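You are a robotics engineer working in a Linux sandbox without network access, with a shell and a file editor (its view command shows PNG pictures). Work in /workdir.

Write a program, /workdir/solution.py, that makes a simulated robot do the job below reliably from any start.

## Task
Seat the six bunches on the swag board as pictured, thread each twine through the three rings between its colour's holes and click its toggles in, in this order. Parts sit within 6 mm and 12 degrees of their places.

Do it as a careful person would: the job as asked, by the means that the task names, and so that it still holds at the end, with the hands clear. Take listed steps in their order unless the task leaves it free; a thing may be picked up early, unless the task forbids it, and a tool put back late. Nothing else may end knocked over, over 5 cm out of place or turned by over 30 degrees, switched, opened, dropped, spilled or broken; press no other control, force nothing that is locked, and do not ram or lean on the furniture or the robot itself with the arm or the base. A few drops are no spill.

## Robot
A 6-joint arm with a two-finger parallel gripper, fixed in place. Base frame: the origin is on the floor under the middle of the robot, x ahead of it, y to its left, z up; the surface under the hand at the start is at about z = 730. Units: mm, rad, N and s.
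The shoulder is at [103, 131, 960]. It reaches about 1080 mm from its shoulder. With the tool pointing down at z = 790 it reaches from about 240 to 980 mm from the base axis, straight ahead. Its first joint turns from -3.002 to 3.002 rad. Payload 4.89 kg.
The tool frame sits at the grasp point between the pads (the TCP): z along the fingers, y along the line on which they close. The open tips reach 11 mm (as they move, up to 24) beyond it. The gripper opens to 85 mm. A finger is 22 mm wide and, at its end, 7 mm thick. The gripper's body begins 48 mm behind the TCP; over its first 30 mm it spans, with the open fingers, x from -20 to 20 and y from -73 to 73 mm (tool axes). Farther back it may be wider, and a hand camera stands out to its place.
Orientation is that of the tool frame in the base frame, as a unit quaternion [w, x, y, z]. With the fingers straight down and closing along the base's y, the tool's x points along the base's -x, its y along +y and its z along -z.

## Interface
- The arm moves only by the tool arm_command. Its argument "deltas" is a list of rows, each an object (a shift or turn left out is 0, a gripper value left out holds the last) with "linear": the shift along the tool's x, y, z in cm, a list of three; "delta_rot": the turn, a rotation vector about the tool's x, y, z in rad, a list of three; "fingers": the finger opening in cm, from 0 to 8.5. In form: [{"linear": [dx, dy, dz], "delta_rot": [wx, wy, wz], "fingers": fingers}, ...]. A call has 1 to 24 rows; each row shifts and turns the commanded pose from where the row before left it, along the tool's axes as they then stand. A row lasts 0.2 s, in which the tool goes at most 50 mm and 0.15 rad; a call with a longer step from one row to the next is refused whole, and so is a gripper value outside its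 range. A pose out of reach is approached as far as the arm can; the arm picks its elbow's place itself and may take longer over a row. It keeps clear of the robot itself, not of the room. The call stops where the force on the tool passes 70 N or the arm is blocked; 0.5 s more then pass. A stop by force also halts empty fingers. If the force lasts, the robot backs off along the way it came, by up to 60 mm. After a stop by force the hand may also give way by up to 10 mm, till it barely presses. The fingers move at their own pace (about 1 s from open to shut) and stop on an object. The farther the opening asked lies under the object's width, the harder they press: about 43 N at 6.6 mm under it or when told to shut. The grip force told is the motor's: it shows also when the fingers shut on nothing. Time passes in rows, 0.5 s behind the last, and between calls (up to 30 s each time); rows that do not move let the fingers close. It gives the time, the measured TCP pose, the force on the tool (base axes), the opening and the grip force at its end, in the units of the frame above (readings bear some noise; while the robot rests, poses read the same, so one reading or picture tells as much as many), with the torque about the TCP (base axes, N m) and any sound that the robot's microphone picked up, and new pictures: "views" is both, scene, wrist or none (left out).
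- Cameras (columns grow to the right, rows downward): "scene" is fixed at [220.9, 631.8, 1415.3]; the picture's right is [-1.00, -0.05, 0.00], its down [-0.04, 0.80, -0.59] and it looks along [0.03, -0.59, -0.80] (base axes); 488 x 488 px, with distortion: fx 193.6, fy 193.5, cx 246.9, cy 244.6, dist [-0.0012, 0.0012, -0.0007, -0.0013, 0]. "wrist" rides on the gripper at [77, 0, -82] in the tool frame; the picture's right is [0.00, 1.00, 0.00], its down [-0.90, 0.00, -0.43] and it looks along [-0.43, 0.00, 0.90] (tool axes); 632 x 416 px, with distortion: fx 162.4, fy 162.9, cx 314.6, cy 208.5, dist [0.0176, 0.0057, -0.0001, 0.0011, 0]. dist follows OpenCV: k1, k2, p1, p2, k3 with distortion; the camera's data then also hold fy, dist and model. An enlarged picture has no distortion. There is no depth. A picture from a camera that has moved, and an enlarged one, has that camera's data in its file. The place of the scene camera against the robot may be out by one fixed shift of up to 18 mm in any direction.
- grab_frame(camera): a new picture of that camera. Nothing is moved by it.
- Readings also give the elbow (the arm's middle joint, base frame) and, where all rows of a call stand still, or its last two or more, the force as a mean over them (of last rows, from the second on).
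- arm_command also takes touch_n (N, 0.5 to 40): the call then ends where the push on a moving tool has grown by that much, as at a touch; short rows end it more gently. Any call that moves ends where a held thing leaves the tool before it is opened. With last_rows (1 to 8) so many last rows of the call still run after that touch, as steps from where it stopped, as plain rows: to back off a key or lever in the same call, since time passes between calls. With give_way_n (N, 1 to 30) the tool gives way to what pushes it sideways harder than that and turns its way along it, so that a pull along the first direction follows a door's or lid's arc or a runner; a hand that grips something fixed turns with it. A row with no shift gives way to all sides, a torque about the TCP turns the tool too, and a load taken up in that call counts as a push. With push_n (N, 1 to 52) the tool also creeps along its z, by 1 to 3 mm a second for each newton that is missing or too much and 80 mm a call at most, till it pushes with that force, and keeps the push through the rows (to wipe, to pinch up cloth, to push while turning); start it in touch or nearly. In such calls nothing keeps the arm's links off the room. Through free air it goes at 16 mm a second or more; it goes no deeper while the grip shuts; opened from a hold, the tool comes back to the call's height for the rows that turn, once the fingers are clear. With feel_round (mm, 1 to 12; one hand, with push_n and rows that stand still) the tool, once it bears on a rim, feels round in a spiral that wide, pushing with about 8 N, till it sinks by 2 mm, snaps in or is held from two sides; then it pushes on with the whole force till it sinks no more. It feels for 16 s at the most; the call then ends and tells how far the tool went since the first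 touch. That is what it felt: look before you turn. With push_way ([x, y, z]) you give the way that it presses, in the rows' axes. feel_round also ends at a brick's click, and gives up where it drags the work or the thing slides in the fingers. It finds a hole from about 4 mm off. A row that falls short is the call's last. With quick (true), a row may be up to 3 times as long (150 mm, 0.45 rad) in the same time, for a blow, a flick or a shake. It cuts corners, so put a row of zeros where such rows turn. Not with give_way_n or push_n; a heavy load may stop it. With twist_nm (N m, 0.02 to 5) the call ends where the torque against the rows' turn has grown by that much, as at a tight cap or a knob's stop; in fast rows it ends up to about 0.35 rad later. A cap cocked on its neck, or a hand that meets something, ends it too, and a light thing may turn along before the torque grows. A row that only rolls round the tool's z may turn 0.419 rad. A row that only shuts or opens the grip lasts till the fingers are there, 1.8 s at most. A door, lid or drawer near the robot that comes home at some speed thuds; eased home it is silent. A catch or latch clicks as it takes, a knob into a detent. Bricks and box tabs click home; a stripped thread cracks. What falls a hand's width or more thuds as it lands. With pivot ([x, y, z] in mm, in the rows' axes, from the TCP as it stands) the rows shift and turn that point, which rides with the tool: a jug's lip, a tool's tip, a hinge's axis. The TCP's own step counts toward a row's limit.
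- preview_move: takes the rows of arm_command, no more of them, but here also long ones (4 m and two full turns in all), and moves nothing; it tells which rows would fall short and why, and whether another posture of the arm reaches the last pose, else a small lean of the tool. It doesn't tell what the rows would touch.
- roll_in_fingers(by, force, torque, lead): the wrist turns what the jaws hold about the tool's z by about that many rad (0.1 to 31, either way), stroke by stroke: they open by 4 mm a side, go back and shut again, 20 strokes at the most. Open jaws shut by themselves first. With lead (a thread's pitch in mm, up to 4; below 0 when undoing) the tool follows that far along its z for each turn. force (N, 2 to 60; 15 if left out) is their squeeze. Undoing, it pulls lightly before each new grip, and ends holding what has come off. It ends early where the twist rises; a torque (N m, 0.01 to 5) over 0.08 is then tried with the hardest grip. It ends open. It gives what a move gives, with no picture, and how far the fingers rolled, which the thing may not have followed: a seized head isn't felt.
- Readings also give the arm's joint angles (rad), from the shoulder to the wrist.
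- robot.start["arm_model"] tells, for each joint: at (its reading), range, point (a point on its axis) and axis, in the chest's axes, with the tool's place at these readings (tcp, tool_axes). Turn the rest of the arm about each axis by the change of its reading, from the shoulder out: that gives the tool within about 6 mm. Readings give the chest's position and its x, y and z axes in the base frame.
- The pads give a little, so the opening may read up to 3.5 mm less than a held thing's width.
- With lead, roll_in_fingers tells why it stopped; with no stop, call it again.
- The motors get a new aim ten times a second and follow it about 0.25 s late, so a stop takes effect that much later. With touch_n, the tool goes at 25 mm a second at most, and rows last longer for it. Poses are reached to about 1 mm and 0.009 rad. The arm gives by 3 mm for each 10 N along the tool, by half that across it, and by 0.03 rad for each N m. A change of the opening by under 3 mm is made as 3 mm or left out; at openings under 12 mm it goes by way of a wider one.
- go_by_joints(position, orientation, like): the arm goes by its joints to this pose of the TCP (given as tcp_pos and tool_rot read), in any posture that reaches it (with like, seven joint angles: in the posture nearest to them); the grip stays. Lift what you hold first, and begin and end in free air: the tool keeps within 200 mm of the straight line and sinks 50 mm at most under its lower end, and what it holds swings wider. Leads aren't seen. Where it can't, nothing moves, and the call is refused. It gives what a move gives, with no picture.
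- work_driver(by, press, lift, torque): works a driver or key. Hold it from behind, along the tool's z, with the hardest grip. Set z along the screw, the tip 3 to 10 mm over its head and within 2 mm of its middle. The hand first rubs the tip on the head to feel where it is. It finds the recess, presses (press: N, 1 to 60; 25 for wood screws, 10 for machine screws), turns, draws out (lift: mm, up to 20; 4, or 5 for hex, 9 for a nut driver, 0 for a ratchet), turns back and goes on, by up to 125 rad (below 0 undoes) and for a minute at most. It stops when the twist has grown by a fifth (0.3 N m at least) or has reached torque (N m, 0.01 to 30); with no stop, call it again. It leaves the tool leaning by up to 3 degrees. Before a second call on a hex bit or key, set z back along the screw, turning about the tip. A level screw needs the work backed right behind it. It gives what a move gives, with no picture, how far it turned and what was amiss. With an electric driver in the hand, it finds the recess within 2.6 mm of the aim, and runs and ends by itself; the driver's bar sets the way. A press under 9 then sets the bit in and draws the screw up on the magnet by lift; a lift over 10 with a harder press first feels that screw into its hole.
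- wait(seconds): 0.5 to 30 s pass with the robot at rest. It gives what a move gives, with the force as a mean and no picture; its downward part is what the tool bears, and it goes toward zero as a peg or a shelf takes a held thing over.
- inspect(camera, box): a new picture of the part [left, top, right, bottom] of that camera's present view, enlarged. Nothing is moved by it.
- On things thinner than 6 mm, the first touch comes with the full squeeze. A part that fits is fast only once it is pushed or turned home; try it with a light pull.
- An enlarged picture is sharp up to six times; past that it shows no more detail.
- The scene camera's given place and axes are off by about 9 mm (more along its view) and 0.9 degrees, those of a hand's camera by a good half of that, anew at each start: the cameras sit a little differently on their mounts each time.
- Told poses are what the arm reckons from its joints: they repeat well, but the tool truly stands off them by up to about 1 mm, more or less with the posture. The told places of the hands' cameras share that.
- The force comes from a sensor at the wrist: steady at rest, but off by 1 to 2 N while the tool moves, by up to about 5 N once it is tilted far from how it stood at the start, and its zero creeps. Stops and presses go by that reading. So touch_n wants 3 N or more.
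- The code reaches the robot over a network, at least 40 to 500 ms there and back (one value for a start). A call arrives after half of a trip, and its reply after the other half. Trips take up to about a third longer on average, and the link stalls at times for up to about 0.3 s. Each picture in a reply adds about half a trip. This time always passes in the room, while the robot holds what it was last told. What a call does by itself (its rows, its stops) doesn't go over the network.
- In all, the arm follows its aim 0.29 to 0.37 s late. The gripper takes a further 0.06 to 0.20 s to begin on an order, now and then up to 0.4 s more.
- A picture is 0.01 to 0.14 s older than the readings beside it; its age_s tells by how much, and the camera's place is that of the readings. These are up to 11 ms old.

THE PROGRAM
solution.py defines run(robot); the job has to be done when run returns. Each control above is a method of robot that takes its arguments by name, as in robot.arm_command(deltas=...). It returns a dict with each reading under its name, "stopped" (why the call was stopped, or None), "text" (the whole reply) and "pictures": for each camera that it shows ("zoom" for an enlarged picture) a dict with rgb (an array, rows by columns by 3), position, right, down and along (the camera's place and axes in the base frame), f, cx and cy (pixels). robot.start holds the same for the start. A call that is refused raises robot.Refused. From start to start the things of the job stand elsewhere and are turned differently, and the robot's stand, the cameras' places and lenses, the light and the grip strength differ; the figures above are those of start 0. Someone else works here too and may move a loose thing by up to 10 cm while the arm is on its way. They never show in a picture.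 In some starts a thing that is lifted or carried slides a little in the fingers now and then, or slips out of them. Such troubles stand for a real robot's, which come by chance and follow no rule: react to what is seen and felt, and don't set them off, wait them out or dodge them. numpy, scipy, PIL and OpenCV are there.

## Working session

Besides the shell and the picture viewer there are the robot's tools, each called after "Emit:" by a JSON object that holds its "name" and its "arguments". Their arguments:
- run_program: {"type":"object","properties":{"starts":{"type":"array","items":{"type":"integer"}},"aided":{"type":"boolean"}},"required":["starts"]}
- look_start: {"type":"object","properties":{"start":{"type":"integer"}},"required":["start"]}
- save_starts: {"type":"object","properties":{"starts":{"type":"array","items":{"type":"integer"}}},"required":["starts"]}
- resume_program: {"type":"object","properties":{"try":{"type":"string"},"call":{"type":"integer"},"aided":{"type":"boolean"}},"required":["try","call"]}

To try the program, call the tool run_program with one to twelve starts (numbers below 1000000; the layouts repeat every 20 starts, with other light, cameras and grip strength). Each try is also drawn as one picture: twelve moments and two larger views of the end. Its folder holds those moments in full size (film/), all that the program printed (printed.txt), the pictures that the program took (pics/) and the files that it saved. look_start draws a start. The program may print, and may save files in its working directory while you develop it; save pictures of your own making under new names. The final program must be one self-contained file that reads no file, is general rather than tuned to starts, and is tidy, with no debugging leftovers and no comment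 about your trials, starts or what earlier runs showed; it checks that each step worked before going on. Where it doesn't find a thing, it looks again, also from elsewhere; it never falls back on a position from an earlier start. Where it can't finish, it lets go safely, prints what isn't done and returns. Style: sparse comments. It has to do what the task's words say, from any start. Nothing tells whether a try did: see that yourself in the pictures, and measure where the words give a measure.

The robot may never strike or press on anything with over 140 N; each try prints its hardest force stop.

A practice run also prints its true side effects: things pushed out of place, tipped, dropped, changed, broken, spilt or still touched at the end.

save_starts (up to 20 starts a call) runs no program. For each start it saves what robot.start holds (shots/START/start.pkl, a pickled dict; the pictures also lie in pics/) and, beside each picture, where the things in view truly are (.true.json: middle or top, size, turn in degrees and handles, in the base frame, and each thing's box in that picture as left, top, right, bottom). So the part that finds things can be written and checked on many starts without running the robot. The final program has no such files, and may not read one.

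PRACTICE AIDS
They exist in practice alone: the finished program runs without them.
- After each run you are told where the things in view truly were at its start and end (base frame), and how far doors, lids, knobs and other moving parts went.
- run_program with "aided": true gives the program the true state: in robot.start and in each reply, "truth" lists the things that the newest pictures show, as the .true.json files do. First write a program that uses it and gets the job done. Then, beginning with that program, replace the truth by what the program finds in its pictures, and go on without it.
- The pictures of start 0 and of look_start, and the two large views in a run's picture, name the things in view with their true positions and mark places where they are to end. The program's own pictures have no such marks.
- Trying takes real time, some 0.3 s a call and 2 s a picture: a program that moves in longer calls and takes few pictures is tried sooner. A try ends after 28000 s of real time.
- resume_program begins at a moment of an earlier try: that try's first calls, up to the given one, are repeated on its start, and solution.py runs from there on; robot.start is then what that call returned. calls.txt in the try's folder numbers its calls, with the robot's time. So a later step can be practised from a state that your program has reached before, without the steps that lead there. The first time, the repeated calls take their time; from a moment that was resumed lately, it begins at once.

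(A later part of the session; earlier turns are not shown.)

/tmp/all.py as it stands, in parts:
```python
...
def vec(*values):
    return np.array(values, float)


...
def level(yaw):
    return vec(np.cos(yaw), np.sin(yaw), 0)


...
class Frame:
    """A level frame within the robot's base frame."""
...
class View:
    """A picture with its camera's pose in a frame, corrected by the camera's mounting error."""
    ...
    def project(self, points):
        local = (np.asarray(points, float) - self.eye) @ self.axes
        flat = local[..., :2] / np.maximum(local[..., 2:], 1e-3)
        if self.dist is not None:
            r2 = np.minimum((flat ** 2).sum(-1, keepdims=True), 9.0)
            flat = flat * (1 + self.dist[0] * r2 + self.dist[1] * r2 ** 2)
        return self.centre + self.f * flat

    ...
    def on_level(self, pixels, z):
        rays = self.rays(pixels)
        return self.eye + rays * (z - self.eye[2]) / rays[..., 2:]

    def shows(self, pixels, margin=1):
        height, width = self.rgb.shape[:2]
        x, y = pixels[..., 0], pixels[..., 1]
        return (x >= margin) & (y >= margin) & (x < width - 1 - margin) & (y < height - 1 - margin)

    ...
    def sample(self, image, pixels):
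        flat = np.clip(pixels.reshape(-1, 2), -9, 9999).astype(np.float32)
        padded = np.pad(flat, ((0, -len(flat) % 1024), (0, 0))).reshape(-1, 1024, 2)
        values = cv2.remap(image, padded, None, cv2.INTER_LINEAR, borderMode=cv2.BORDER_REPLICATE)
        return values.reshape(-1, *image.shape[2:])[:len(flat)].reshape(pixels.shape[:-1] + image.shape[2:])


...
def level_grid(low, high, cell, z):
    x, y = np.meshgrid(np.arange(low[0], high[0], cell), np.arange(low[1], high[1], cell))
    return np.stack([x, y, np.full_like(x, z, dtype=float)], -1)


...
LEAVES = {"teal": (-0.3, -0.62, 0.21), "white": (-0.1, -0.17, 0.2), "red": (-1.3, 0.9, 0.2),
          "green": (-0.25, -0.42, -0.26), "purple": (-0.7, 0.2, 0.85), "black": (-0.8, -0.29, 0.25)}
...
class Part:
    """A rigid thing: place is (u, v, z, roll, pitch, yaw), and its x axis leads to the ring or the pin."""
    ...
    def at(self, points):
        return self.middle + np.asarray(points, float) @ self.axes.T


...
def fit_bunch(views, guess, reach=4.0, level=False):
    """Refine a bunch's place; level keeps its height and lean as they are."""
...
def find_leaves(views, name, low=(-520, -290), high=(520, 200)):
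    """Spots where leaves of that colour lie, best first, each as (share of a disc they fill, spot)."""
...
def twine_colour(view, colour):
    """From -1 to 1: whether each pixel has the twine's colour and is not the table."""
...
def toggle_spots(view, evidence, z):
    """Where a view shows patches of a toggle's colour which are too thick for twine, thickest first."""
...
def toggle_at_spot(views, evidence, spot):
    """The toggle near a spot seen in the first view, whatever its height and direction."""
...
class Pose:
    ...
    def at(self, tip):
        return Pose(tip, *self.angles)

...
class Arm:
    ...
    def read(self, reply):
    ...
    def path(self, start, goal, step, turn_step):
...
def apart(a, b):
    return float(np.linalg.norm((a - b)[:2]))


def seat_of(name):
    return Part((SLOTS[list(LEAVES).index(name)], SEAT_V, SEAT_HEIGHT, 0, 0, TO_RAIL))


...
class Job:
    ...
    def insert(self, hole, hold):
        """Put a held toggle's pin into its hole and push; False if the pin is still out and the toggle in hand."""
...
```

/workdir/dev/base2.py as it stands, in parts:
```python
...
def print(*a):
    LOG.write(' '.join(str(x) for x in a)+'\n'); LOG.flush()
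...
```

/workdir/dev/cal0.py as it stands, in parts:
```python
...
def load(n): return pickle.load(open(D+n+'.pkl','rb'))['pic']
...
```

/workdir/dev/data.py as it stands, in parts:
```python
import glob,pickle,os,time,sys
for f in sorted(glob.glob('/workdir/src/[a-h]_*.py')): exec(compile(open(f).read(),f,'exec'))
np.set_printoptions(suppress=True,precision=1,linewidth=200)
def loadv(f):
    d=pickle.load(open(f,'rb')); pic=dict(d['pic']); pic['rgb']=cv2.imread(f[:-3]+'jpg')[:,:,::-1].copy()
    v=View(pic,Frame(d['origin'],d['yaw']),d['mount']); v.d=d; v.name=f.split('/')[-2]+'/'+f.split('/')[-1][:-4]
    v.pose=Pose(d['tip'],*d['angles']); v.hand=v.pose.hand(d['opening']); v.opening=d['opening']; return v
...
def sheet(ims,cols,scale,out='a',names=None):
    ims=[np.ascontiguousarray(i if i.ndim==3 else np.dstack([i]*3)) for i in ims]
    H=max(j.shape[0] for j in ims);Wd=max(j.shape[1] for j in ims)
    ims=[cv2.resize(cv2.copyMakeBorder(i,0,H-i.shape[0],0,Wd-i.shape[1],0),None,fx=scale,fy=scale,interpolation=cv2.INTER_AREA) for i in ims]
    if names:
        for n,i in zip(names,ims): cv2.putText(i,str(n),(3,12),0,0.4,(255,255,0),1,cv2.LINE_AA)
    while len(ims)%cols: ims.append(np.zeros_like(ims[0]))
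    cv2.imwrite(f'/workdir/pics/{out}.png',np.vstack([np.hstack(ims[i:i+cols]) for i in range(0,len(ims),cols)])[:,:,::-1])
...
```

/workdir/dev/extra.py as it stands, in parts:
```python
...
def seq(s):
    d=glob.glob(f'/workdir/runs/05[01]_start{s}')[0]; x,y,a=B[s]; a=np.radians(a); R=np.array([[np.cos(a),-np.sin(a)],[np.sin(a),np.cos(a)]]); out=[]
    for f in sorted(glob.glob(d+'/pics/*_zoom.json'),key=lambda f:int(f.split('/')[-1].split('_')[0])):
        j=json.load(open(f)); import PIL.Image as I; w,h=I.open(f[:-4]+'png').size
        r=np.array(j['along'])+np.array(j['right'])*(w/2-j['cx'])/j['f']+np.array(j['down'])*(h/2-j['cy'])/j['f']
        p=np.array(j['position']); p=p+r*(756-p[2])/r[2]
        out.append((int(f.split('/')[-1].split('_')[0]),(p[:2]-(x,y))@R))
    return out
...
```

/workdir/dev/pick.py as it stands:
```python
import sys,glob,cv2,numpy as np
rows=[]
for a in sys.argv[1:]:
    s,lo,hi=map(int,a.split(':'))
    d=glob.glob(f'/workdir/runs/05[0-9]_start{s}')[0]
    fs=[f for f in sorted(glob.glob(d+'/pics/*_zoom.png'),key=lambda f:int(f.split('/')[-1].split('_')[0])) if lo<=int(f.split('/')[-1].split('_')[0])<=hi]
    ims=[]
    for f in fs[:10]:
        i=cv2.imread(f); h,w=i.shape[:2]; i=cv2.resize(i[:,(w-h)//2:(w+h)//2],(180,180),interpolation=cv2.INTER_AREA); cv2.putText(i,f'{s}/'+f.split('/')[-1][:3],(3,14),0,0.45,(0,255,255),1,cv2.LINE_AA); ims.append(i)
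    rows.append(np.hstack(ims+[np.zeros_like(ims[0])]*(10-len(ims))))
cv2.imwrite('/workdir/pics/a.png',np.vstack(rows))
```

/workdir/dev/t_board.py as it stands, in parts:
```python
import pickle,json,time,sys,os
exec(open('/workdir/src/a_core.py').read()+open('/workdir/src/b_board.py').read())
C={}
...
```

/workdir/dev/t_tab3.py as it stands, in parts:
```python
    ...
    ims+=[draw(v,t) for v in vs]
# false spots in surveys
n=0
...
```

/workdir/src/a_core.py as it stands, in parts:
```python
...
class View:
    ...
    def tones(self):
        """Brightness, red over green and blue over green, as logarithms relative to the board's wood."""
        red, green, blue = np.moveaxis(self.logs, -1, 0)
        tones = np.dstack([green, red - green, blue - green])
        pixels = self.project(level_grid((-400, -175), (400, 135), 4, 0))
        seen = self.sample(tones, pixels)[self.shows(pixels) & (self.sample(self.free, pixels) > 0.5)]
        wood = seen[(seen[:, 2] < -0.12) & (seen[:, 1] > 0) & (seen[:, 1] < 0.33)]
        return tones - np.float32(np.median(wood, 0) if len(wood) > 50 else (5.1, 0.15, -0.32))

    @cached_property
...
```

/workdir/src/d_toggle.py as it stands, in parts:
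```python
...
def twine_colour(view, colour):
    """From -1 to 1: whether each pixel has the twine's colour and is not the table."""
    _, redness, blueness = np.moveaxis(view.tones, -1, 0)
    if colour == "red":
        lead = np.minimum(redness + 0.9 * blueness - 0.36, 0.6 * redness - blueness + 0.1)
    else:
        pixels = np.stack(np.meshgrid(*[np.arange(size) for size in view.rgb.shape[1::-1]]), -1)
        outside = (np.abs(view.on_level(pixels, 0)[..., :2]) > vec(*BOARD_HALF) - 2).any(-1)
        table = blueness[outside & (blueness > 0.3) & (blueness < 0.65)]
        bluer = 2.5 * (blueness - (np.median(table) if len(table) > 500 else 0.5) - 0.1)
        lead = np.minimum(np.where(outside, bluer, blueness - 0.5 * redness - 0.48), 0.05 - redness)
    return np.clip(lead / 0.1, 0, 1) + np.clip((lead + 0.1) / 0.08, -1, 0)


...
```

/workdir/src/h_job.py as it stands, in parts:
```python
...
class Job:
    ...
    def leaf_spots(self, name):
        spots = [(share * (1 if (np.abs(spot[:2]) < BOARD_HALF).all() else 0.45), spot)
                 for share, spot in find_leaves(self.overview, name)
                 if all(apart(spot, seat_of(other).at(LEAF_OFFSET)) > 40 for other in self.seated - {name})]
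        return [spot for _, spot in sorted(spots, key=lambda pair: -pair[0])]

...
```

View /workdir/pics/a.png

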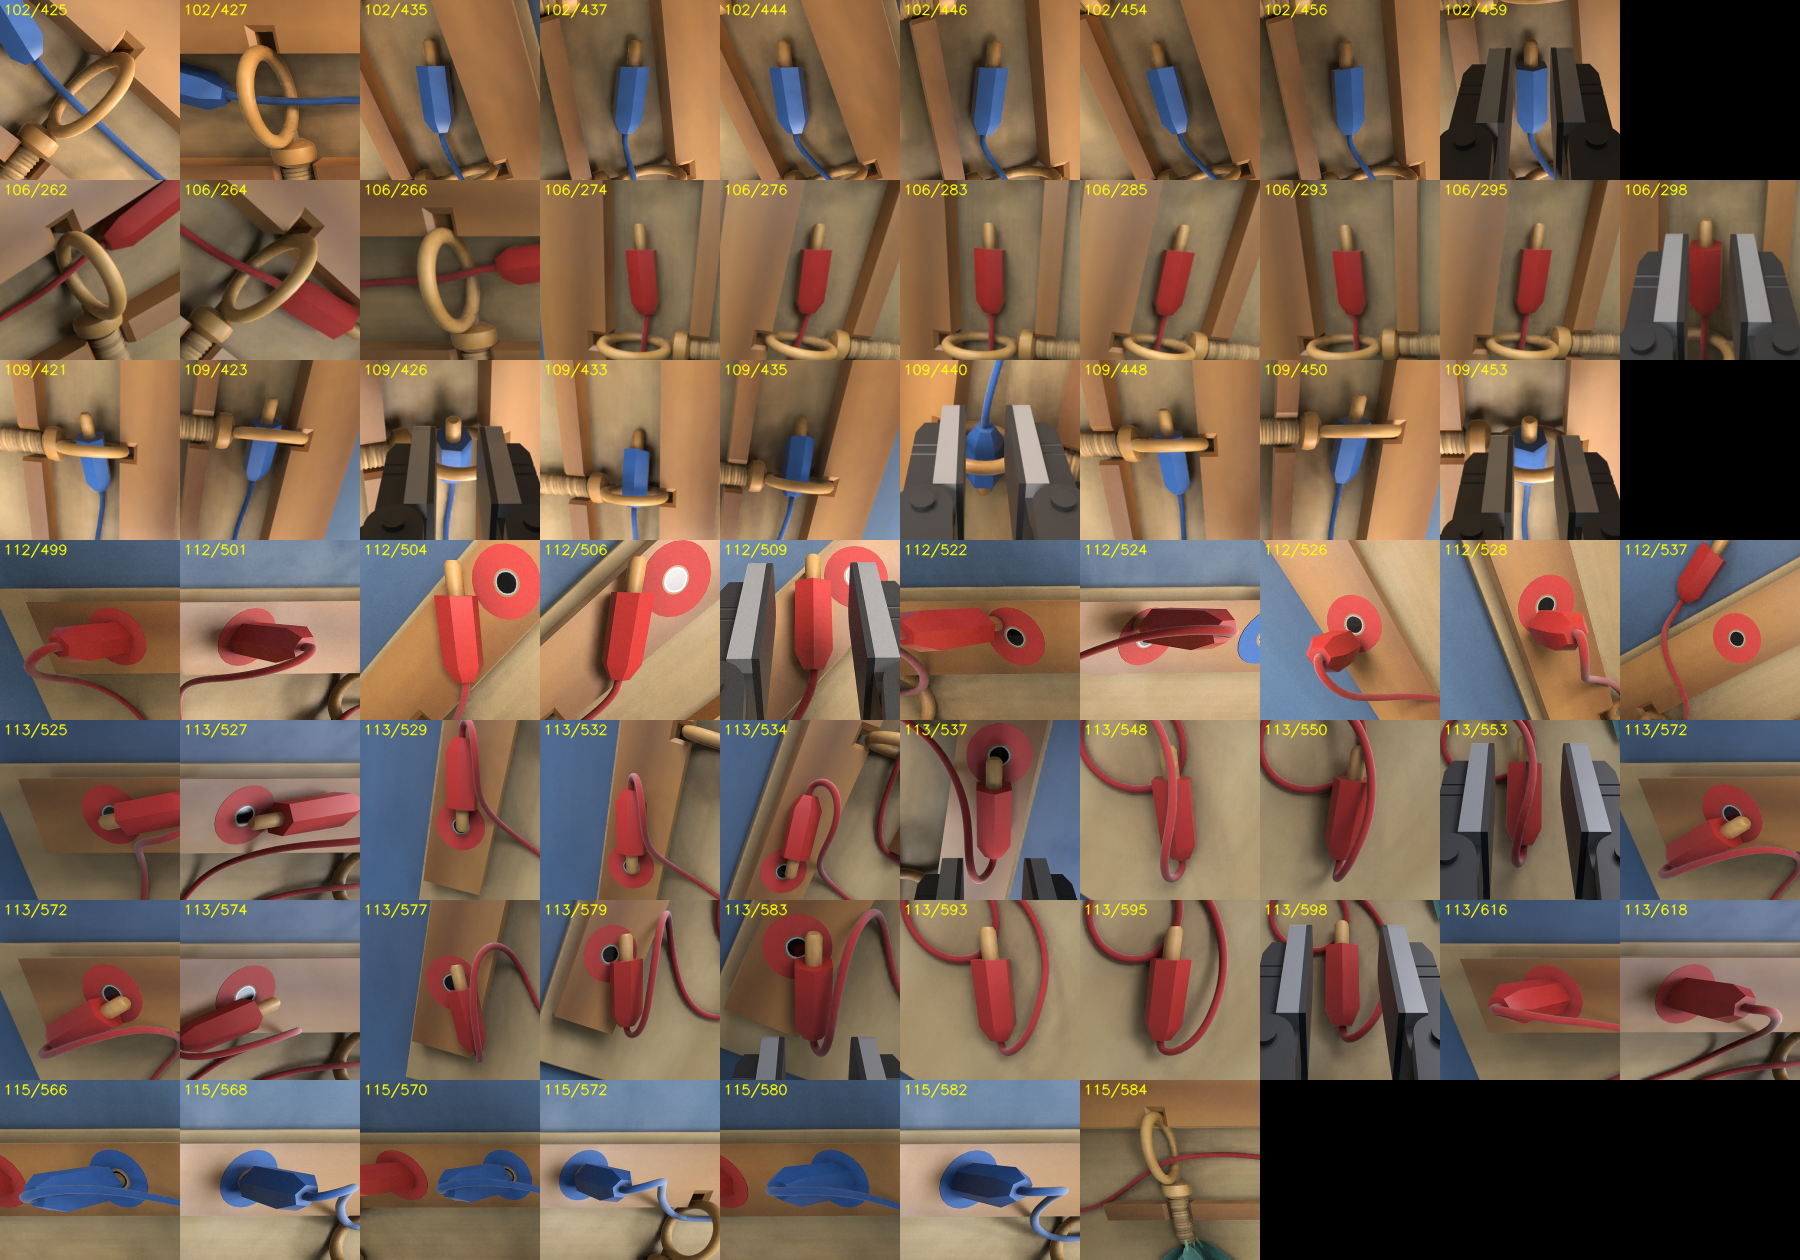

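```bash
cd /workdir; python3 - <<'E'
import sys; sys.path.insert(0,'dev')
from extra import *
for s in (101,100,110,109,105,113,119,102,118):
    q=seq(s); n=next(i for i,(k,p) in enumerate(q) if i>20 and p[0]<-330 and p[1]<-100)
    out=[];last=None
    for k,p in q[10:n]:
        if last is None or np.linalg.norm(p-last)>75: out.append([k,p,1])
        else: out[-1][2]+=1
        last=p
    print(s,' '.join(f'{k}({p[0]:.0f},{p[1]:.0f})x{c}' for k,p,c in out))
E
```

```text
101 25(-68,-97)x4 45(-288,124)x2 50(144,-108)x4 69(-197,126)x2 74(-276,-104)x4 94(-108,125)x2 99(247,-100)x4 118(82,124)x2 122(-166,-107)x4 141(172,123)x2 145(36,-94)x4 164(262,124)x2 168(-251,-124)x1 170(217,-123)x1
100 26(-53,-100)x4 46(-273,116)x2 52(155,-108)x4 72(-183,116)x2 77(-267,-104)x4 97(-93,116)x2 102(255,-101)x4 121(97,116)x2 125(-159,-107)x4 144(187,116)x2 148(41,-94)x1 151(-236,-100)x1 153(239,-105)x1 155(41,-96)x4 171(227,89)x4 180(147,46)x5 200(277,116)x2 204(-236,-97)x1 207(240,-110)x1
110 26(-55,-100)x4 45(-274,120)x2 51(157,-111)x4 70(-184,120)x2 75(-263,-105)x4 92(-201,29)x6 116(-94,120)x2 120(260,-101)x10 158(96,120)x2 162(-152,-110)x4 180(185,120)x2 185(49,-98)x10 221(276,120)x2 225(-230,-108)x1 227(249,-113)x1
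109 26(-54,-93)x4 46(-268,123)x2 51(155,-105)x10 92(-178,124)x2 96(-265,-100)x4 116(-89,125)x2 120(258,-95)x4 136(154,50)x6 159(102,124)x2 164(-156,-103)x4 182(192,124)x2 186(46,-91)x4 204(282,124)x2 208(-229,-96)x1 211(248,-98)x1
105 26(-57,-99)x4 46(-276,118)x2 51(151,-110)x4 70(-186,117)x2 76(-269,-104)x4 95(-96,118)x2 100(255,-100)x4 119(95,117)x2 123(-159,-107)x4 142(184,117)x2 146(42,-98)x10 183(274,117)x2 188(-233,-96)x1 190(241,-101)x1
113 26(-53,-101)x4 45(-269,111)x2 51(157,-114)x10 91(-179,110)x2 96(-268,-106)x4 115(-89,110)x2 119(259,-104)x4 138(101,109)x2 143(-155,-111)x4 161(191,110)x2 165(47,-100)x4 183(282,110)x2 188(-232,-95)x1 190(242,-91)x1
119 26(-66,-97)x4 46(-280,118)x2 52(146,-109)x4 72(-191,118)x2 77(-276,-104)x4 97(-101,118)x2 102(248,-101)x4 121(90,118)x2 125(-166,-107)x10 163(180,118)x2 167(36,-98)x4 185(270,117)x2 190(-249,-94)x1 192(226,-91)x1
102 26(-63,-97)x10 67(-275,120)x2 73(146,-107)x4 93(-185,120)x2 98(-275,-100)x4 117(-95,120)x2 121(250,-99)x4 140(95,120)x2 145(-165,-104)x4 163(186,120)x2 167(38,-95)x4 185(275,120)x2 190(-251,-85)x1 192(223,-89)x1
118 26(-55,-98)x4 45(-278,119)x2 51(154,-111)x4 71(-189,118)x2 76(-267,-103)x4 95(-99,118)x2 100(273,-91)x1 103(276,-191)x3 121(88,117)x5 141(-159,-109)x4 159(181,119)x2 164(45,-99)x4 181(271,119)x2 186(-238,-134)x1 188(243,-128)x1
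```

```bash
cd /workdir; python3 dev/pick.py 100:146:200 110:74:112 110:119:156 109:50:90 113:50:90
```

```text
(no output)
```

View /workdir/pics/a.png

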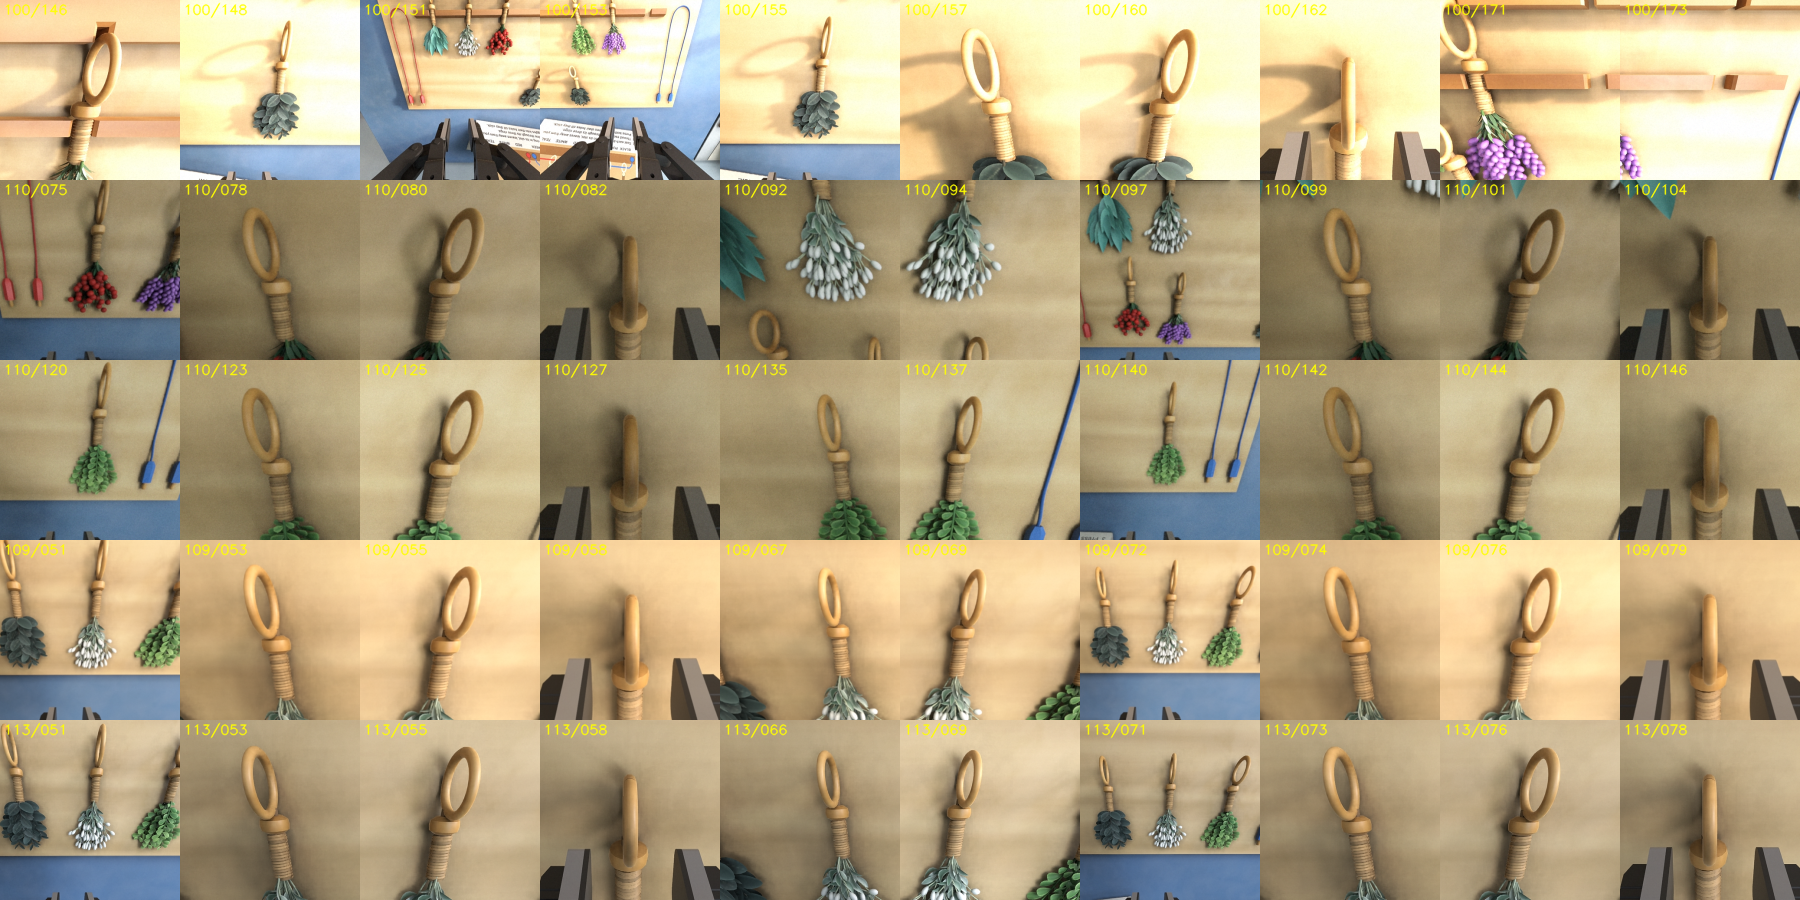

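```bash
cd /workdir; cat > dev/t_sun.py <<'E'
exec(open('/workdir/dev/data.py').read())
import json
def pv(run,n,frame):
    f=f'/workdir/runs/{run}/pics/{n:03d}_zoom'; j=json.load(open(f+'.json')); pic={k:(np.array(v) if isinstance(v,list) else v) for k,v in j.items()}; pic['rgb']=cv2.imread(f+'.png')[:,:,::-1].copy()
    return View(pic,frame)
if __name__=='__main__':
    fr=Frame((509.5,-261.5,741.3),np.radians(45))
    ims=[]
    for n in (148,155,178):
        try: v=pv('050_start100',n,fr)
        except Exception as e: print(n,e); continue
        spot=vec(52,-130,12) if n<170 else vec(150,0,12)
        print(n,{o:[(round(float(s),2),p[:2].round()) for s,p in find_leaves([v],o,spot-70,spot+70)[:1]] for o in LEAVES})
        px=v.project(level_grid(spot-14,spot+14,1,12)); print(' leaf tone',np.median(v.sample(v.tones,px).reshape(-1,3),0).round(2).tolist(),'rgb',np.median(v.sample(np.float32(v.rgb),px).reshape(-1,3),0))
        r,g,b=np.moveaxis(v.logs,-1,0); print(' wood ref',(np.dstack([g,r-g,b-g])-v.tones)[0,0].round(2).tolist(),'clipped',(v.rgb.max(-1)>250).mean())
        ims.append(v.rgb)
    sheet(ims,3,0.6)
E
python3 dev/t_sun.py
```

```text
148 {'teal': [], 'white': [(0.65, array([  60., -130.]))], 'red': [], 'green': [], 'purple': [], 'black': [(0.3, array([  40., -124.]))]}
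 leaf tone [-0.6700000166893005, -0.11999999731779099, 0.2199999988079071] rgb [110.1 121.9 113.7]
 wood ref [5.53000020980835, 0.029999999329447746, -0.28999999165534973] clipped 0.7442847338721976
155 {'teal': [], 'white': [(0.47, array([  62., -126.]))], 'red': [], 'green': [], 'purple': [], 'black': [(0.49, array([  42., -128.]))]}
 leaf tone [-0.7300000190734863, -0.1599999964237213, 0.20999999344348907] rgb [101.1 112.  105. ]
 wood ref [5.489999771118164, 0.07000000029802322, -0.27000001072883606] clipped 0.6718735702302883
178 {'teal': [], 'white': [(0.47, array([166., -38.]))], 'red': [], 'green': [(0.94, array([80., 52.]))], 'purple': [(0.67, array([184.,  34.]))], 'black': [(0.5, array([154., -22.]))]}
 leaf tone [-0.5699999928474426, -0.15000000596046448, 0.1899999976158142] rgb [119.9 129.7 110.8]
 wood ref [5.46999979019165, 0.07999999821186066, -0.28999999165534973] clipped 0.7612246454171114
```

View /workdir/pics/a.png

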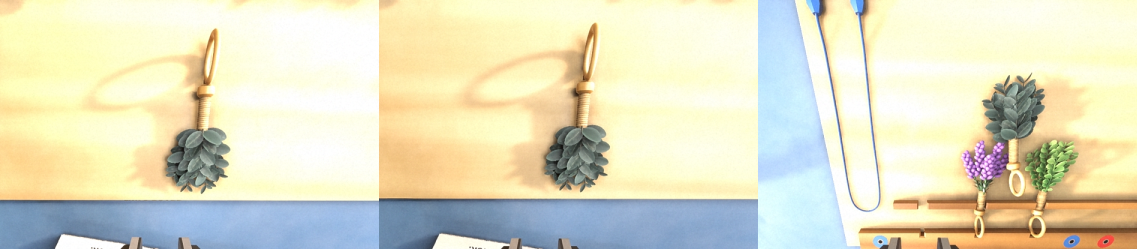

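```bash
cd /workdir; cat > dev/t_clip.py <<'E'
exec(open('/workdir/dev/data.py').read())
from multiprocessing import Pool
NM=dict(zip(('willow','bud','berry','fern','heather','eucalyptus'),LEAVES))
def one(f):
    d=pickle.load(open(f,'rb'))
    if not (d['who'].endswith('bunch_at/look_at') or d['who'].endswith('survey')): return None
    v=loadv(f); px=v.project(level_grid((-400,-175),(400,135),4,0)); ok=v.shows(px)&(v.sample(v.free,px)>0.5)
    rgb=v.sample(np.float32(v.rgb),px)[ok]
    if len(rgb)<100: return None
    return f,(rgb.max(1)>248).mean(),np.median(rgb,0)
fs=[f for f in sorted(glob.glob('/workdir/runs/0[2-4]*/v0[0-6]*.pkl'))]
with Pool(8) as p: r=[x for x in p.map(one,fs,50) if x]
pickle.dump(r,open('/tmp/clip.pkl','wb'))
by={}
for f,c,m in r: by.setdefault(int(f.split('/')[-2].split('start')[1]),[]).append((c,m))
for s in sorted(by): print(s,len(by[s]),'max clip %.2f'%max(c for c,m in by[s]),np.median([m for c,m in by[s]],0).round(),end=' | ' if s%3!=2 else '\n')
E
nproc; python3 dev/t_clip.py
```

```text
2
0 10 max clip 0.02 [175. 154. 115.] | 1 10 max clip 0.12 [188. 163. 120.] | 3 10 max clip 0.15 [206. 181. 137.] | 4 10 max clip 0.01 [171. 150. 110.] | 5 10 max clip 0.00 [156. 136. 101.]
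6 10 max clip 0.00 [163. 148. 118.] | 7 10 max clip 0.26 [205. 165. 116.] | 8 10 max clip 0.31 [206. 175. 123.]
9 11 max clip 0.00 [158. 133.  93.] | 11 10 max clip 0.00 [184. 160. 115.]
12 10 max clip 0.00 [157. 138.  99.] | 13 10 max clip 0.00 [182. 163. 125.] | 14 10 max clip 0.00 [162. 146. 112.]
15 10 max clip 0.22 [202. 185. 153.] | 17 10 max clip 0.01 [173. 160. 125.]
18 12 max clip 0.27 [193. 158. 117.] | 19 10 max clip 0.03 [191. 163. 118.] | 20 10 max clip 0.03 [155. 132.  93.]
21 25 max clip 0.00 [157. 132.  96.] | 22 17 max clip 0.03 [178. 155. 118.] | 23 11 max clip 0.19 [194. 167. 125.]
24 13 max clip 0.69 [238. 187. 128.] | 25 11 max clip 0.37 [210. 179. 136.] | 26 11 max clip 0.11 [178. 153. 114.]
27 13 max clip 0.36 [200. 173. 126.] | 28 10 max clip 0.00 [157. 129.  91.] | 29 11 max clip 0.24 [197. 176. 143.]
30 13 max clip 0.37 [213. 179. 131.] | 31 11 max clip 0.01 [185. 163. 119.] | 32 13 max clip 0.00 [181. 158. 123.]
33 12 max clip 0.77 [253. 229. 178.] | 34 14 max clip 0.08 [166. 159. 126.] | 35 11 max clip 0.00 [159. 134.  93.]
36 13 max clip 0.00 [179. 150. 106.] | 37 10 max clip 0.00 [182. 155. 115.] | 38 12 max clip 0.04 [183. 160. 117.]
39 10 max clip 0.26 [201. 176. 124.] | 40 13 max clip 0.29 [196. 160. 113.] | 41 18 max clip 0.09 [192. 169. 129.]
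42 11 max clip 0.17 [202. 175. 133.] | 43 10 max clip 0.00 [150. 133.  96.] | 44 14 max clip 0.00 [165. 136.  94.]
45 11 max clip 0.39 [222. 186. 133.] | 46 12 max clip 0.28 [208. 171. 114.] | 47 12 max clip 0.01 [171. 154. 117.]
48 13 max clip 0.39 [189. 144.  95.] | 49 11 max clip 0.41 [205. 169. 128.] | 50 10 max clip 0.25 [190. 158. 114.]
51 13 max clip 0.36 [206. 179. 134.] | 52 18 max clip 0.40 [203. 167. 117.] | 53 20 max clip 0.44 [222. 191. 138.]
54 20 max clip 0.13 [191. 167. 131.] | 55 22 max clip 0.00 [166. 155. 121.] | 56 26 max clip 0.00 [155. 126.  90.]
57 25 max clip 0.25 [210. 180. 138.] | 58 24 max clip 0.01 [182. 159. 114.] | 59 20 max clip 0.00 [183. 162. 124.]
60 29 max clip 0.22 [192. 177. 143.] | 61 26 max clip 0.01 [169. 147. 109.] | 62 21 max clip 0.00 [158. 143. 110.]
```

```bash
cd /workdir; cat > dev/t_leaf.py <<'E'
exec(open('/workdir/dev/t_sun.py').read().split("if __name__")[0])
NM=dict(zip(('willow','bud','berry','fern','heather','eucalyptus'),LEAVES))
def tones_b(self):
    red, green, blue = np.moveaxis(self.logs, -1, 0)
    tones = np.dstack([green, red - green, blue - green])
    pixels = self.project(level_grid((-400, -175), (400, 135), 4, 0))
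    seen = self.sample(tones, pixels)[self.shows(pixels) & (self.sample(self.free, pixels) > 0.5)]
    clipped = seen[:,0]+seen[:,1] > np.log(250)
    wood = (seen[:, 2] < -0.12) & (seen[:, 1] > 0) & (seen[:, 1] < 0.33) & ~clipped
    if wood.sum()<=50: ref=vec(5.1,0.15,-0.32)
    else: ref=np.median(seen[wood],0)
    if (wood|clipped).sum()>50: ref[0]=np.median((seen[:,0]+seen[:,2])[wood|clipped])-ref[2]
    self.ref=ref
    return tones-np.float32(ref)
def items():
    r=pickle.load(open('/tmp/clip.pkl','rb'))
    for f,c,m in r:
        d=pickle.load(open(f,'rb'))
        if not d['who'].endswith('bunch_at/look_at'): continue
        yield f,c,d
def leaves_of(d):
    for n,c,yaw,tilt in d['truth']:
        if n in NM and (tilt or 0)<10: yield NM[n],c+(-88+51.8)*level(np.radians(yaw+90))
def score(v,name,spot):
    sh={o:max([s for s,p in find_leaves([v],o,spot-60,spot+60) if np.linalg.norm((p-spot)[:2])<32],default=0) for o in LEAVES}
    o=max((k for k in sh if k!=name),key=sh.get); return sh[name],sh[o],o
if __name__=='__main__':
    fr=Frame((509.5,-261.5,741.3),np.radians(45))
    for n,name,spot in ((148,'black',(52,-130)),(155,'black',(52,-130)),(178,'black',(160,-28)),(52,'white',(157,-130)),(26,'teal',(-52,-130)),(102,'green',(262,-130)),(125,'purple',(-157,-130)),(77,'red',(-262,-130))):
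        o=[]
        for var in 'ab':
            v=pv('050_start100',n,fr)
            if var=='b': v.__dict__['tones']=tones_b(v); o.append(v.ref.round(2).tolist())
            o.append([round(float(x),2) if not isinstance(x,str) else x for x in score(v,name,vec(*spot,12))])
        print(n,name,o)
E
python3 dev/t_leaf.py
```

```text
148 black [[0.3, 0.65, 'white'], [5.650000095367432, 0.17000000178813934, -0.28999999165534973], [0.87, 0.0, 'teal']]
155 black [[0.49, 0.47, 'white'], [5.559999942779541, 0.17000000178813934, -0.2800000011920929], [0.87, 0.0, 'teal']]
178 black [[0.5, 0.46, 'white'], [5.690000057220459, 0.1899999976158142, -0.3400000035762787], [0.9, 0.0, 'teal']]
52 white [[0.7, 0.0, 'teal'], [5.519999980926514, 0.17000000178813934, -0.30000001192092896], [0.74, 0.0, 'teal']]
26 teal [[0.7, 0.18, 'black'], [5.53000020980835, 0.18000000715255737, -0.3199999928474426], [0.81, 0.0, 'white']]
102 green [[0.83, 0.0, 'teal'], [5.519999980926514, 0.1599999964237213, -0.3100000023841858], [0.85, 0.0, 'teal']]
125 purple [[0.71, 0.0, 'teal'], [5.510000228881836, 0.17000000178813934, -0.2800000011920929], [0.69, 0.0, 'teal']]
77 red [[0.61, 0.0, 'teal'], [5.420000076293945, 0.18000000715255737, -0.2800000011920929], [0.6, 0.0, 'teal']]
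```

```bash
cd /workdir; cat > dev/t_leaf2.py <<'E'
exec(open('/workdir/dev/t_leaf.py').read().split("if __name__=='__main__'")[0])
from multiprocessing import Pool
cv2.setNumThreads(1)
def one(a):
    f,c,d=a; v0=loadv(f); mid=v0.on_level(vec(*v0.rgb.shape[1::-1])/2,12)
    L=[(n,p) for n,p in leaves_of(d) if np.linalg.norm((p-mid)[:2])<45]
    if len(L)!=1: return []
    out=[]
    for gain in (0.6,1,1.3,1.6):
        for var in 'ab':
            v=loadv(f); v.rgb=np.uint8(np.clip(v.rgb*float(gain),0,255))
            if var=='b': v.__dict__['tones']=tones_b(v)
            out.append((f,c,gain,var,L[0][0],*score(v,L[0][0],vec(*L[0][1][:2],12)),float(np.median(v.rgb[...,1]))))
    return out
its=list(items()); seen=set(); use=[]
for it in its:
    k=(it[0].split('start')[1]);
    if k not in seen: seen.add(k); use.append(it)
print(len(its),len(use))
with Pool(2) as p: r=sum(p.map(one,use,5),[])
pickle.dump(r,open('/tmp/leaf.pkl','wb'))
for gain in (0.6,1,1.3,1.6):
    for var in 'ab':
        print(gain,var,end=': ')
        for n in LEAVES:
            x=[(a[5],a[6]) for a in r if a[2]==gain and a[3]==var and a[4]==n]; m=np.array([s-o for s,o in x])
            print(f'{n} n{len(x)} min {m.min():.2f} bad {(m<=0).sum()} low {(m<0.25).sum()}',end=' | ')
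        print()
E
time python3 dev/t_leaf2.py
```

```text
521 461
0.6 a: teal n73 min 0.79 bad 0 low 0 | white n76 min 0.52 bad 0 low 0 | red n71 min 0.57 bad 0 low 0 | green n74 min 0.78 bad 0 low 0 | purple n75 min 0.56 bad 0 low 0 | black n73 min 0.53 bad 0 low 0 | 
0.6 b: teal n73 min 0.79 bad 0 low 0 | white n76 min 0.52 bad 0 low 0 | red n71 min 0.57 bad 0 low 0 | green n74 min 0.78 bad 0 low 0 | purple n75 min 0.56 bad 0 low 0 | black n73 min 0.52 bad 0 low 0 | 
1 a: teal n73 min 0.79 bad 0 low 0 | white n76 min 0.49 bad 0 low 0 | red n71 min 0.58 bad 0 low 0 | green n74 min 0.79 bad 0 low 0 | purple n75 min 0.57 bad 0 low 0 | black n73 min 0.59 bad 0 low 0 | 
1 b: teal n73 min 0.79 bad 0 low 0 | white n76 min 0.48 bad 0 low 0 | red n71 min 0.58 bad 0 low 0 | green n74 min 0.83 bad 0 low 0 | purple n75 min 0.57 bad 0 low 0 | black n73 min 0.82 bad 0 low 0 | 
1.3 a: teal n73 min 0.46 bad 0 low 0 | white n76 min 0.49 bad 0 low 0 | red n71 min 0.58 bad 0 low 0 | green n74 min 0.30 bad 0 low 0 | purple n75 min 0.51 bad 0 low 0 | black n73 min 0.01 bad 0 low 5 | 
1.3 b: teal n73 min 0.73 bad 0 low 0 | white n76 min 0.40 bad 0 low 0 | red n71 min 0.58 bad 0 low 0 | green n74 min 0.38 bad 0 low 0 | purple n75 min 0.46 bad 0 low 0 | black n73 min 0.63 bad 0 low 0 | 
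1.6 a: teal n73 min -0.02 bad 2 low 4 | white n76 min 0.59 bad 0 low 0 | red n71 min 0.58 bad 0 low 0 | green n74 min 0.00 bad 0 low 3 | purple n75 min 0.32 bad 0 low 0 | black n73 min -0.87 bad 21 low 30 | 
1.6 b: teal n73 min 0.15 bad 0 low 1 | white n76 min 0.36 bad 0 low 0 | red n71 min 0.55 bad 0 low 0 | green n74 min 0.04 bad 0 low 2 | purple n75 min 0.31 bad 0 low 0 | black n73 min 0.28 bad 0 low 0 | 
real	0m59.640s
user	1m43.533s
sys	0m13.312s
```

```bash
cd /workdir; cat > dev/t_fit2.py <<'E'
exec(open('/workdir/dev/t_leaf.py').read().split("if __name__=='__main__'")[0])
from multiprocessing import Pool
cv2.setNumThreads(1)
def views(fs,gain,var):
    vs=[]
    for f in fs:
        v=loadv(f); v.rgb=np.uint8(np.clip(v.rgb*float(gain),0,255))
        if var=='b': v.__dict__['tones']=tones_b(v)
        vs.append(v)
    return vs
def pairs(run,key):
    fs=sorted(glob.glob(f'/workdir/runs/{run}/v*.pkl')); ds=[pickle.load(open(f,'rb')) for f in fs]; i=0
    while i<len(fs)-1:
        if ds[i]['who'].endswith(key) and ds[i+1]['who'].endswith(key): yield fs[i:i+2],ds[i+1]; i+=2
        else: i+=1
def bunch(a):
    fs,d=a; v=loadv(fs[1]); mid=v.on_level(vec(*v.rgb.shape[1::-1])/2,18)
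    L=[Part((*(c+51.8*level(np.radians(y+90)))[:2],17.8,0,0,np.radians(y+90))) for n,c,y,t in d['truth'] if n in NM and (t or 0)<5]
    L=[p for p in L if apart(p.middle,mid)<40]
    if len(L)!=1: return []
    out=[]
    for gain in (1,1.3):
        for var in 'ab':
            vs=views(fs,gain,var); b=fit_bunch(vs,L[0],2.5); out.append(('bunch',fs[0],gain,var,b.score,apart(b.middle,L[0].middle)))
    return out
def tog(a):
    fs,d=a; v=loadv(fs[1]); mid=v.on_level(vec(*v.rgb.shape[1::-1])/2,12)
    L=[(n,c) for n,c,y,t in d['truth'] if 'toggle' in n and apart(c,mid)<22]
    if len(L)!=1: return []
    rings=[seat_of(n) for n in LEAVES]; ev=partial(toggle_evidence,colour=L[0][0].split()[0],rings=rings); out=[]
    for gain in (1,1.3):
        for var in 'ab':
            vs=views(fs,gain,var); sp=min(toggle_spots(vs[0],ev,L[0][1][2]),key=lambda s:apart(s,L[0][1]),default=None)
            if sp is None: out.append((L[0][0],fs[0],gain,var,0,99)); continue
            t=toggle_at_spot(vs,ev,sp); out.append((L[0][0],fs[0],gain,var,t.score,np.linalg.norm(t.at((4.5,0,0))-L[0][1])))
    return out
runs=[sorted(glob.glob(f'/workdir/runs/0[2-4]*_start{s}'),key=lambda d:-len(os.listdir(d)))[0].split('/')[-1] for s in (24,33,45,53,49,52)]
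print(runs)
B=sum([list(pairs(r,'measure_bunch/look_at'))[::2] for r in runs],[]); T=sum([list(pairs(r,'measure_toggle/look_at'))[::2] for r in runs],[])
print(len(B),len(T),flush=True)
with Pool(2) as p: r=sum(p.map(bunch,B,3),[])+sum(p.map(tog,T,3),[])
pickle.dump(r,open('/tmp/fit.pkl','wb'))
for k,thr in (('bunch',0.5),('red toggle',0.72),('blue toggle',0.72)):
    for gain in (1,1.3):
        for var in 'ab':
            x=np.array([a[4:] for a in r if a[0]==k and a[2]==gain and a[3]==var]); print(k,gain,var,len(x),'scores',np.sort(x[:,0])[:5].round(2).tolist(),'under',(x[:,0]<thr).sum(),'err med %.1f'%np.median(x[:,1]),np.sort(x[:,1])[-4:].round(1).tolist())
E
time python3 dev/t_fit2.py
```

```text
['034_start24', '036_start33', '041_start45', '045_start53', '041_start49', '041_start52']
96 70
bunch 1 a 93 scores [0.66, 0.68, 0.68, 0.68, 0.68] under 0 err med 1.8 [3.1, 3.1, 3.2, 3.2]
bunch 1 b 93 scores [0.66, 0.68, 0.68, 0.68, 0.68] under 0 err med 1.8 [3.1, 3.1, 3.2, 3.2]
bunch 1.3 a 93 scores [0.64, 0.66, 0.67, 0.68, 0.68] under 0 err med 1.7 [3.0, 3.0, 3.1, 3.1]
bunch 1.3 b 93 scores [0.64, 0.66, 0.67, 0.68, 0.68] under 0 err med 1.7 [3.0, 3.0, 3.1, 3.1]
red toggle 1 a 37 scores [0.94, 0.94, 0.94, 0.97, 0.97] under 0 err med 1.4 [2.3, 2.3, 2.4, 2.5]
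red toggle 1 b 37 scores [0.93, 0.93, 0.93, 0.96, 0.97] under 0 err med 1.4 [2.3, 2.3, 2.4, 2.5]
red toggle 1.3 a 37 scores [0.85, 0.94, 0.94, 0.95, 0.96] under 0 err med 1.4 [2.3, 2.3, 2.4, 2.6]
red toggle 1.3 b 37 scores [0.57, 0.92, 0.93, 0.93, 0.93] under 1 err med 1.4 [2.3, 2.3, 2.3, 2.6]
blue toggle 1 a 32 scores [0.82, 0.85, 0.86, 0.89, 0.9] under 0 err med 1.1 [2.3, 2.4, 2.7, 4.4]
blue toggle 1 b 32 scores [0.81, 0.85, 0.87, 0.89, 0.89] under 0 err med 1.1 [2.3, 2.3, 2.6, 5.1]
blue toggle 1.3 a 32 scores [0.82, 0.86, 0.86, 0.89, 0.89] under 0 err med 1.2 [2.2, 2.4, 2.5, 3.9]
blue toggle 1.3 b 32 scores [0.84, 0.86, 0.89, 0.89, 0.9] under 0 err med 1.1 [2.3, 2.4, 2.4, 5.1]
real	2m7.824s
user	4m4.266s
sys	0m1.737s
```

```bash
cd /workdir; python3 - <<'E'
exec(open('/workdir/dev/t_leaf.py').read().split("if __name__=='__main__'")[0])
r=pickle.load(open('/tmp/fit.pkl','rb'))
f=[a for a in r if a[0]=='red toggle' and a[4]<0.7][0]; print(f)
ims=[]
n=int(f[1][-7:-4])
for g in (1,1.3):
  for k in (n,n+1):
    v=loadv(f[1][:-7]+f'{k:03d}.pkl'); v.rgb=np.uint8(np.clip(v.rgb*float(g),0,255)); a=twine_colour(v,'red'); v.__dict__['tones']=tones_b(v); b=twine_colour(v,'red'); print(v.ref.round(2).tolist())
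    ims+=[v.rgb,np.uint8(127*(a+1)),np.uint8(127*(b+1))]
sheet(ims,6,0.45)
E
```

```text
('red toggle', '/workdir/runs/045_start53/v052.pkl', 1.3, 'b', 0.5650187086046365, np.float64(2.623623669571557))
[5.25, 0.15000000596046448, -0.30000001192092896]
[5.260000228881836, 0.1599999964237213, -0.3400000035762787]
[5.550000190734863, 0.17000000178813934, -0.3499999940395355]
[5.53000020980835, 0.1899999976158142, -0.3700000047683716]
```

View /workdir/pics/a.png

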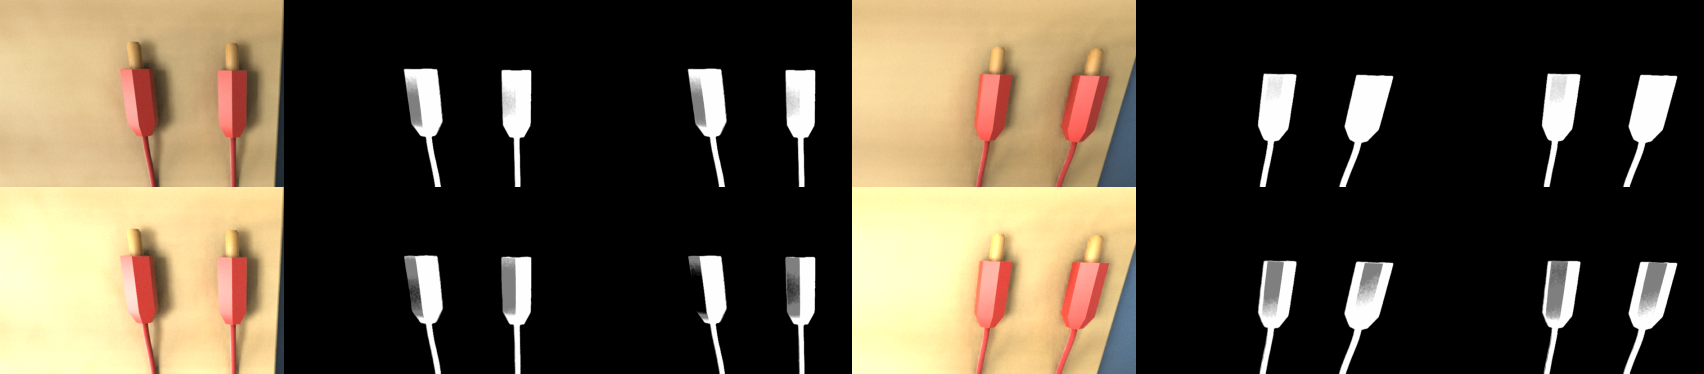

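```bash
cd /workdir; python3 - <<'E'
def sub(p,*pairs):
    s=open(p).read()
    for a,b in pairs:
        assert s.count(a)==1,(a,s.count(a))
        s=s.replace(a,b)
    open(p,'w').write(s)
sub('src/a_core.py',('''        wood = seen[(seen[:, 2] < -0.12) & (seen[:, 1] > 0) & (seen[:, 1] < 0.33)]
        return tones - np.float32(np.median(wood, 0) if len(wood) > 50 else (5.1, 0.15, -0.32))
''','''        # Sunlit wood saturates the picture's red; only its blue still tells how bright it is.
        glaring = seen[:, 0] + seen[:, 1] > np.log(250)
        wood = (seen[:, 2] < -0.12) & (seen[:, 1] > 0) & (seen[:, 1] < 0.33) & ~glaring
        usual = np.median(seen[wood], 0) if wood.sum() > 50 else vec(5.1, 0.15, -0.32)
        if glaring.sum() > 50:
            usual[0] = np.median((seen[:, 0] + seen[:, 2])[wood | glaring]) - usual[2]
        return tones - np.float32(usual)
'''))
sub('src/d_toggle.py',("0.6 * redness - blueness + 0.1)","0.6 * redness - blueness + 0.22)"))
E
cat > dev/t_fit3.py <<'E'
import glob,pickle,os,sys
from multiprocessing import Pool
def load(d):
    g={}; exec(open('/workdir/dev/data.py').read().replace('/workdir/src/',f'/workdir/{d}/'),g); g['cv2'].setNumThreads(1); return g
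G={'old':load('src_bak_050'),'new':load('src')}; np=G['new']['np']
def pairs(run,key):
    fs=sorted(glob.glob(f'{run}/v*.pkl')); ds=[pickle.load(open(f,'rb')) for f in fs]; i=0
    while i<len(fs)-1:
        if ds[i]['who'].endswith(key) and ds[i+1]['who'].endswith(key): yield fs[i:i+2],ds[i+1]; i+=2
        else: i+=1
def tog(a):
    fs,d=a; out=[]
    for nm,g in G.items():
        apart=g['apart']; v=g['loadv'](fs[1]); mid=v.on_level(g['vec'](*v.rgb.shape[1::-1])/2,12)
        L=[(n,c) for n,c,y,t in d['truth'] if 'red toggle' in n and apart(c,mid)<22]
        if len(L)!=1: return []
        rings=[g['seat_of'](n) for n in g['LEAVES']]; ev=g['partial'](g['toggle_evidence'],colour='red',rings=rings)
        for gain in (1,1.35):
            vs=[g['loadv'](f) for f in fs]
            for v in vs: v.rgb=np.uint8(np.clip(v.rgb*float(gain),0,255))
            sp=min(g['toggle_spots'](vs[0],ev,L[0][1][2]),key=lambda s:apart(s,L[0][1]),default=None)
            if sp is None: out.append((fs[0],gain,nm,0,99)); continue
            t=g['toggle_at_spot'](vs,ev,sp); out.append((fs[0],gain,nm,t.score,np.linalg.norm(t.at((4.5,0,0))-L[0][1])))
    return out
runs=sorted(glob.glob('/workdir/runs/049*')+glob.glob('/workdir/runs/041*')+['/workdir/runs/034_start24','/workdir/runs/036_start33','/workdir/runs/045_start53'])
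T=sum([list(pairs(r,'measure_toggle/look_at'))[::2] for r in runs],[]); print(len(T),flush=True)
with Pool(2) as p: r=sum(p.map(tog,T,3),[])
for gain in (1,1.35):
    for nm in G:
        x=np.array([a[3:] for a in r if a[1]==gain and a[2]==nm]); print(gain,nm,len(x),np.sort(x[:,0])[:6].round(2).tolist(),'err med %.2f'%np.median(x[:,1]),np.sort(x[:,1])[-5:].round(1).tolist())
# false spots in the overviews
for nm,g in G.items():
    n=0;tot=0
    for run in runs:
        for f in sorted(glob.glob(run+'/v*.pkl')):
            d=pickle.load(open(f,'rb'))
            if not d['who'].endswith('work/g/survey'): continue
            v=g['loadv'](f); rings=[g['seat_of'](k) for k in g['LEAVES']]; tot+=1
            sp=[s for s in g['toggle_spots'](v,g['partial'](g['toggle_evidence'],colour='red',rings=rings),6.5) if (np.abs(s[:2])<(480,250)).all() and all(g['apart'](s,b.at(g['LEAF_OFFSET']))>45 for b in rings)]
            n+=sum(np.hypot(s[0]+365,s[1]+135)>45 for s in sp)
    print(nm,'false spots',n,'in',tot)
E
time python3 dev/t_fit3.py
```

```text
306
1 old 159 [0.23, 0.49, 0.87, 0.89, 0.89, 0.89] err med 1.31 [2.8, 3.8, 4.6, 5.2, 26.2]
1 new 159 [0.23, 0.49, 0.87, 0.89, 0.89, 0.89] err med 1.29 [2.8, 3.7, 4.6, 5.2, 26.2]
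1.35 old 159 [0.37, 0.49, 0.72, 0.77, 0.84, 0.88] err med 1.32 [2.9, 3.1, 3.2, 4.5, 24.9]
1.35 new 159 [0.37, 0.5, 0.63, 0.66, 0.71, 0.73] err med 1.31 [2.8, 2.9, 3.2, 3.4, 31.8]
old false spots 0 in 42
new false spots 0 in 42
real	4m7.987s
user	7m49.005s
sys	0m12.967s
```

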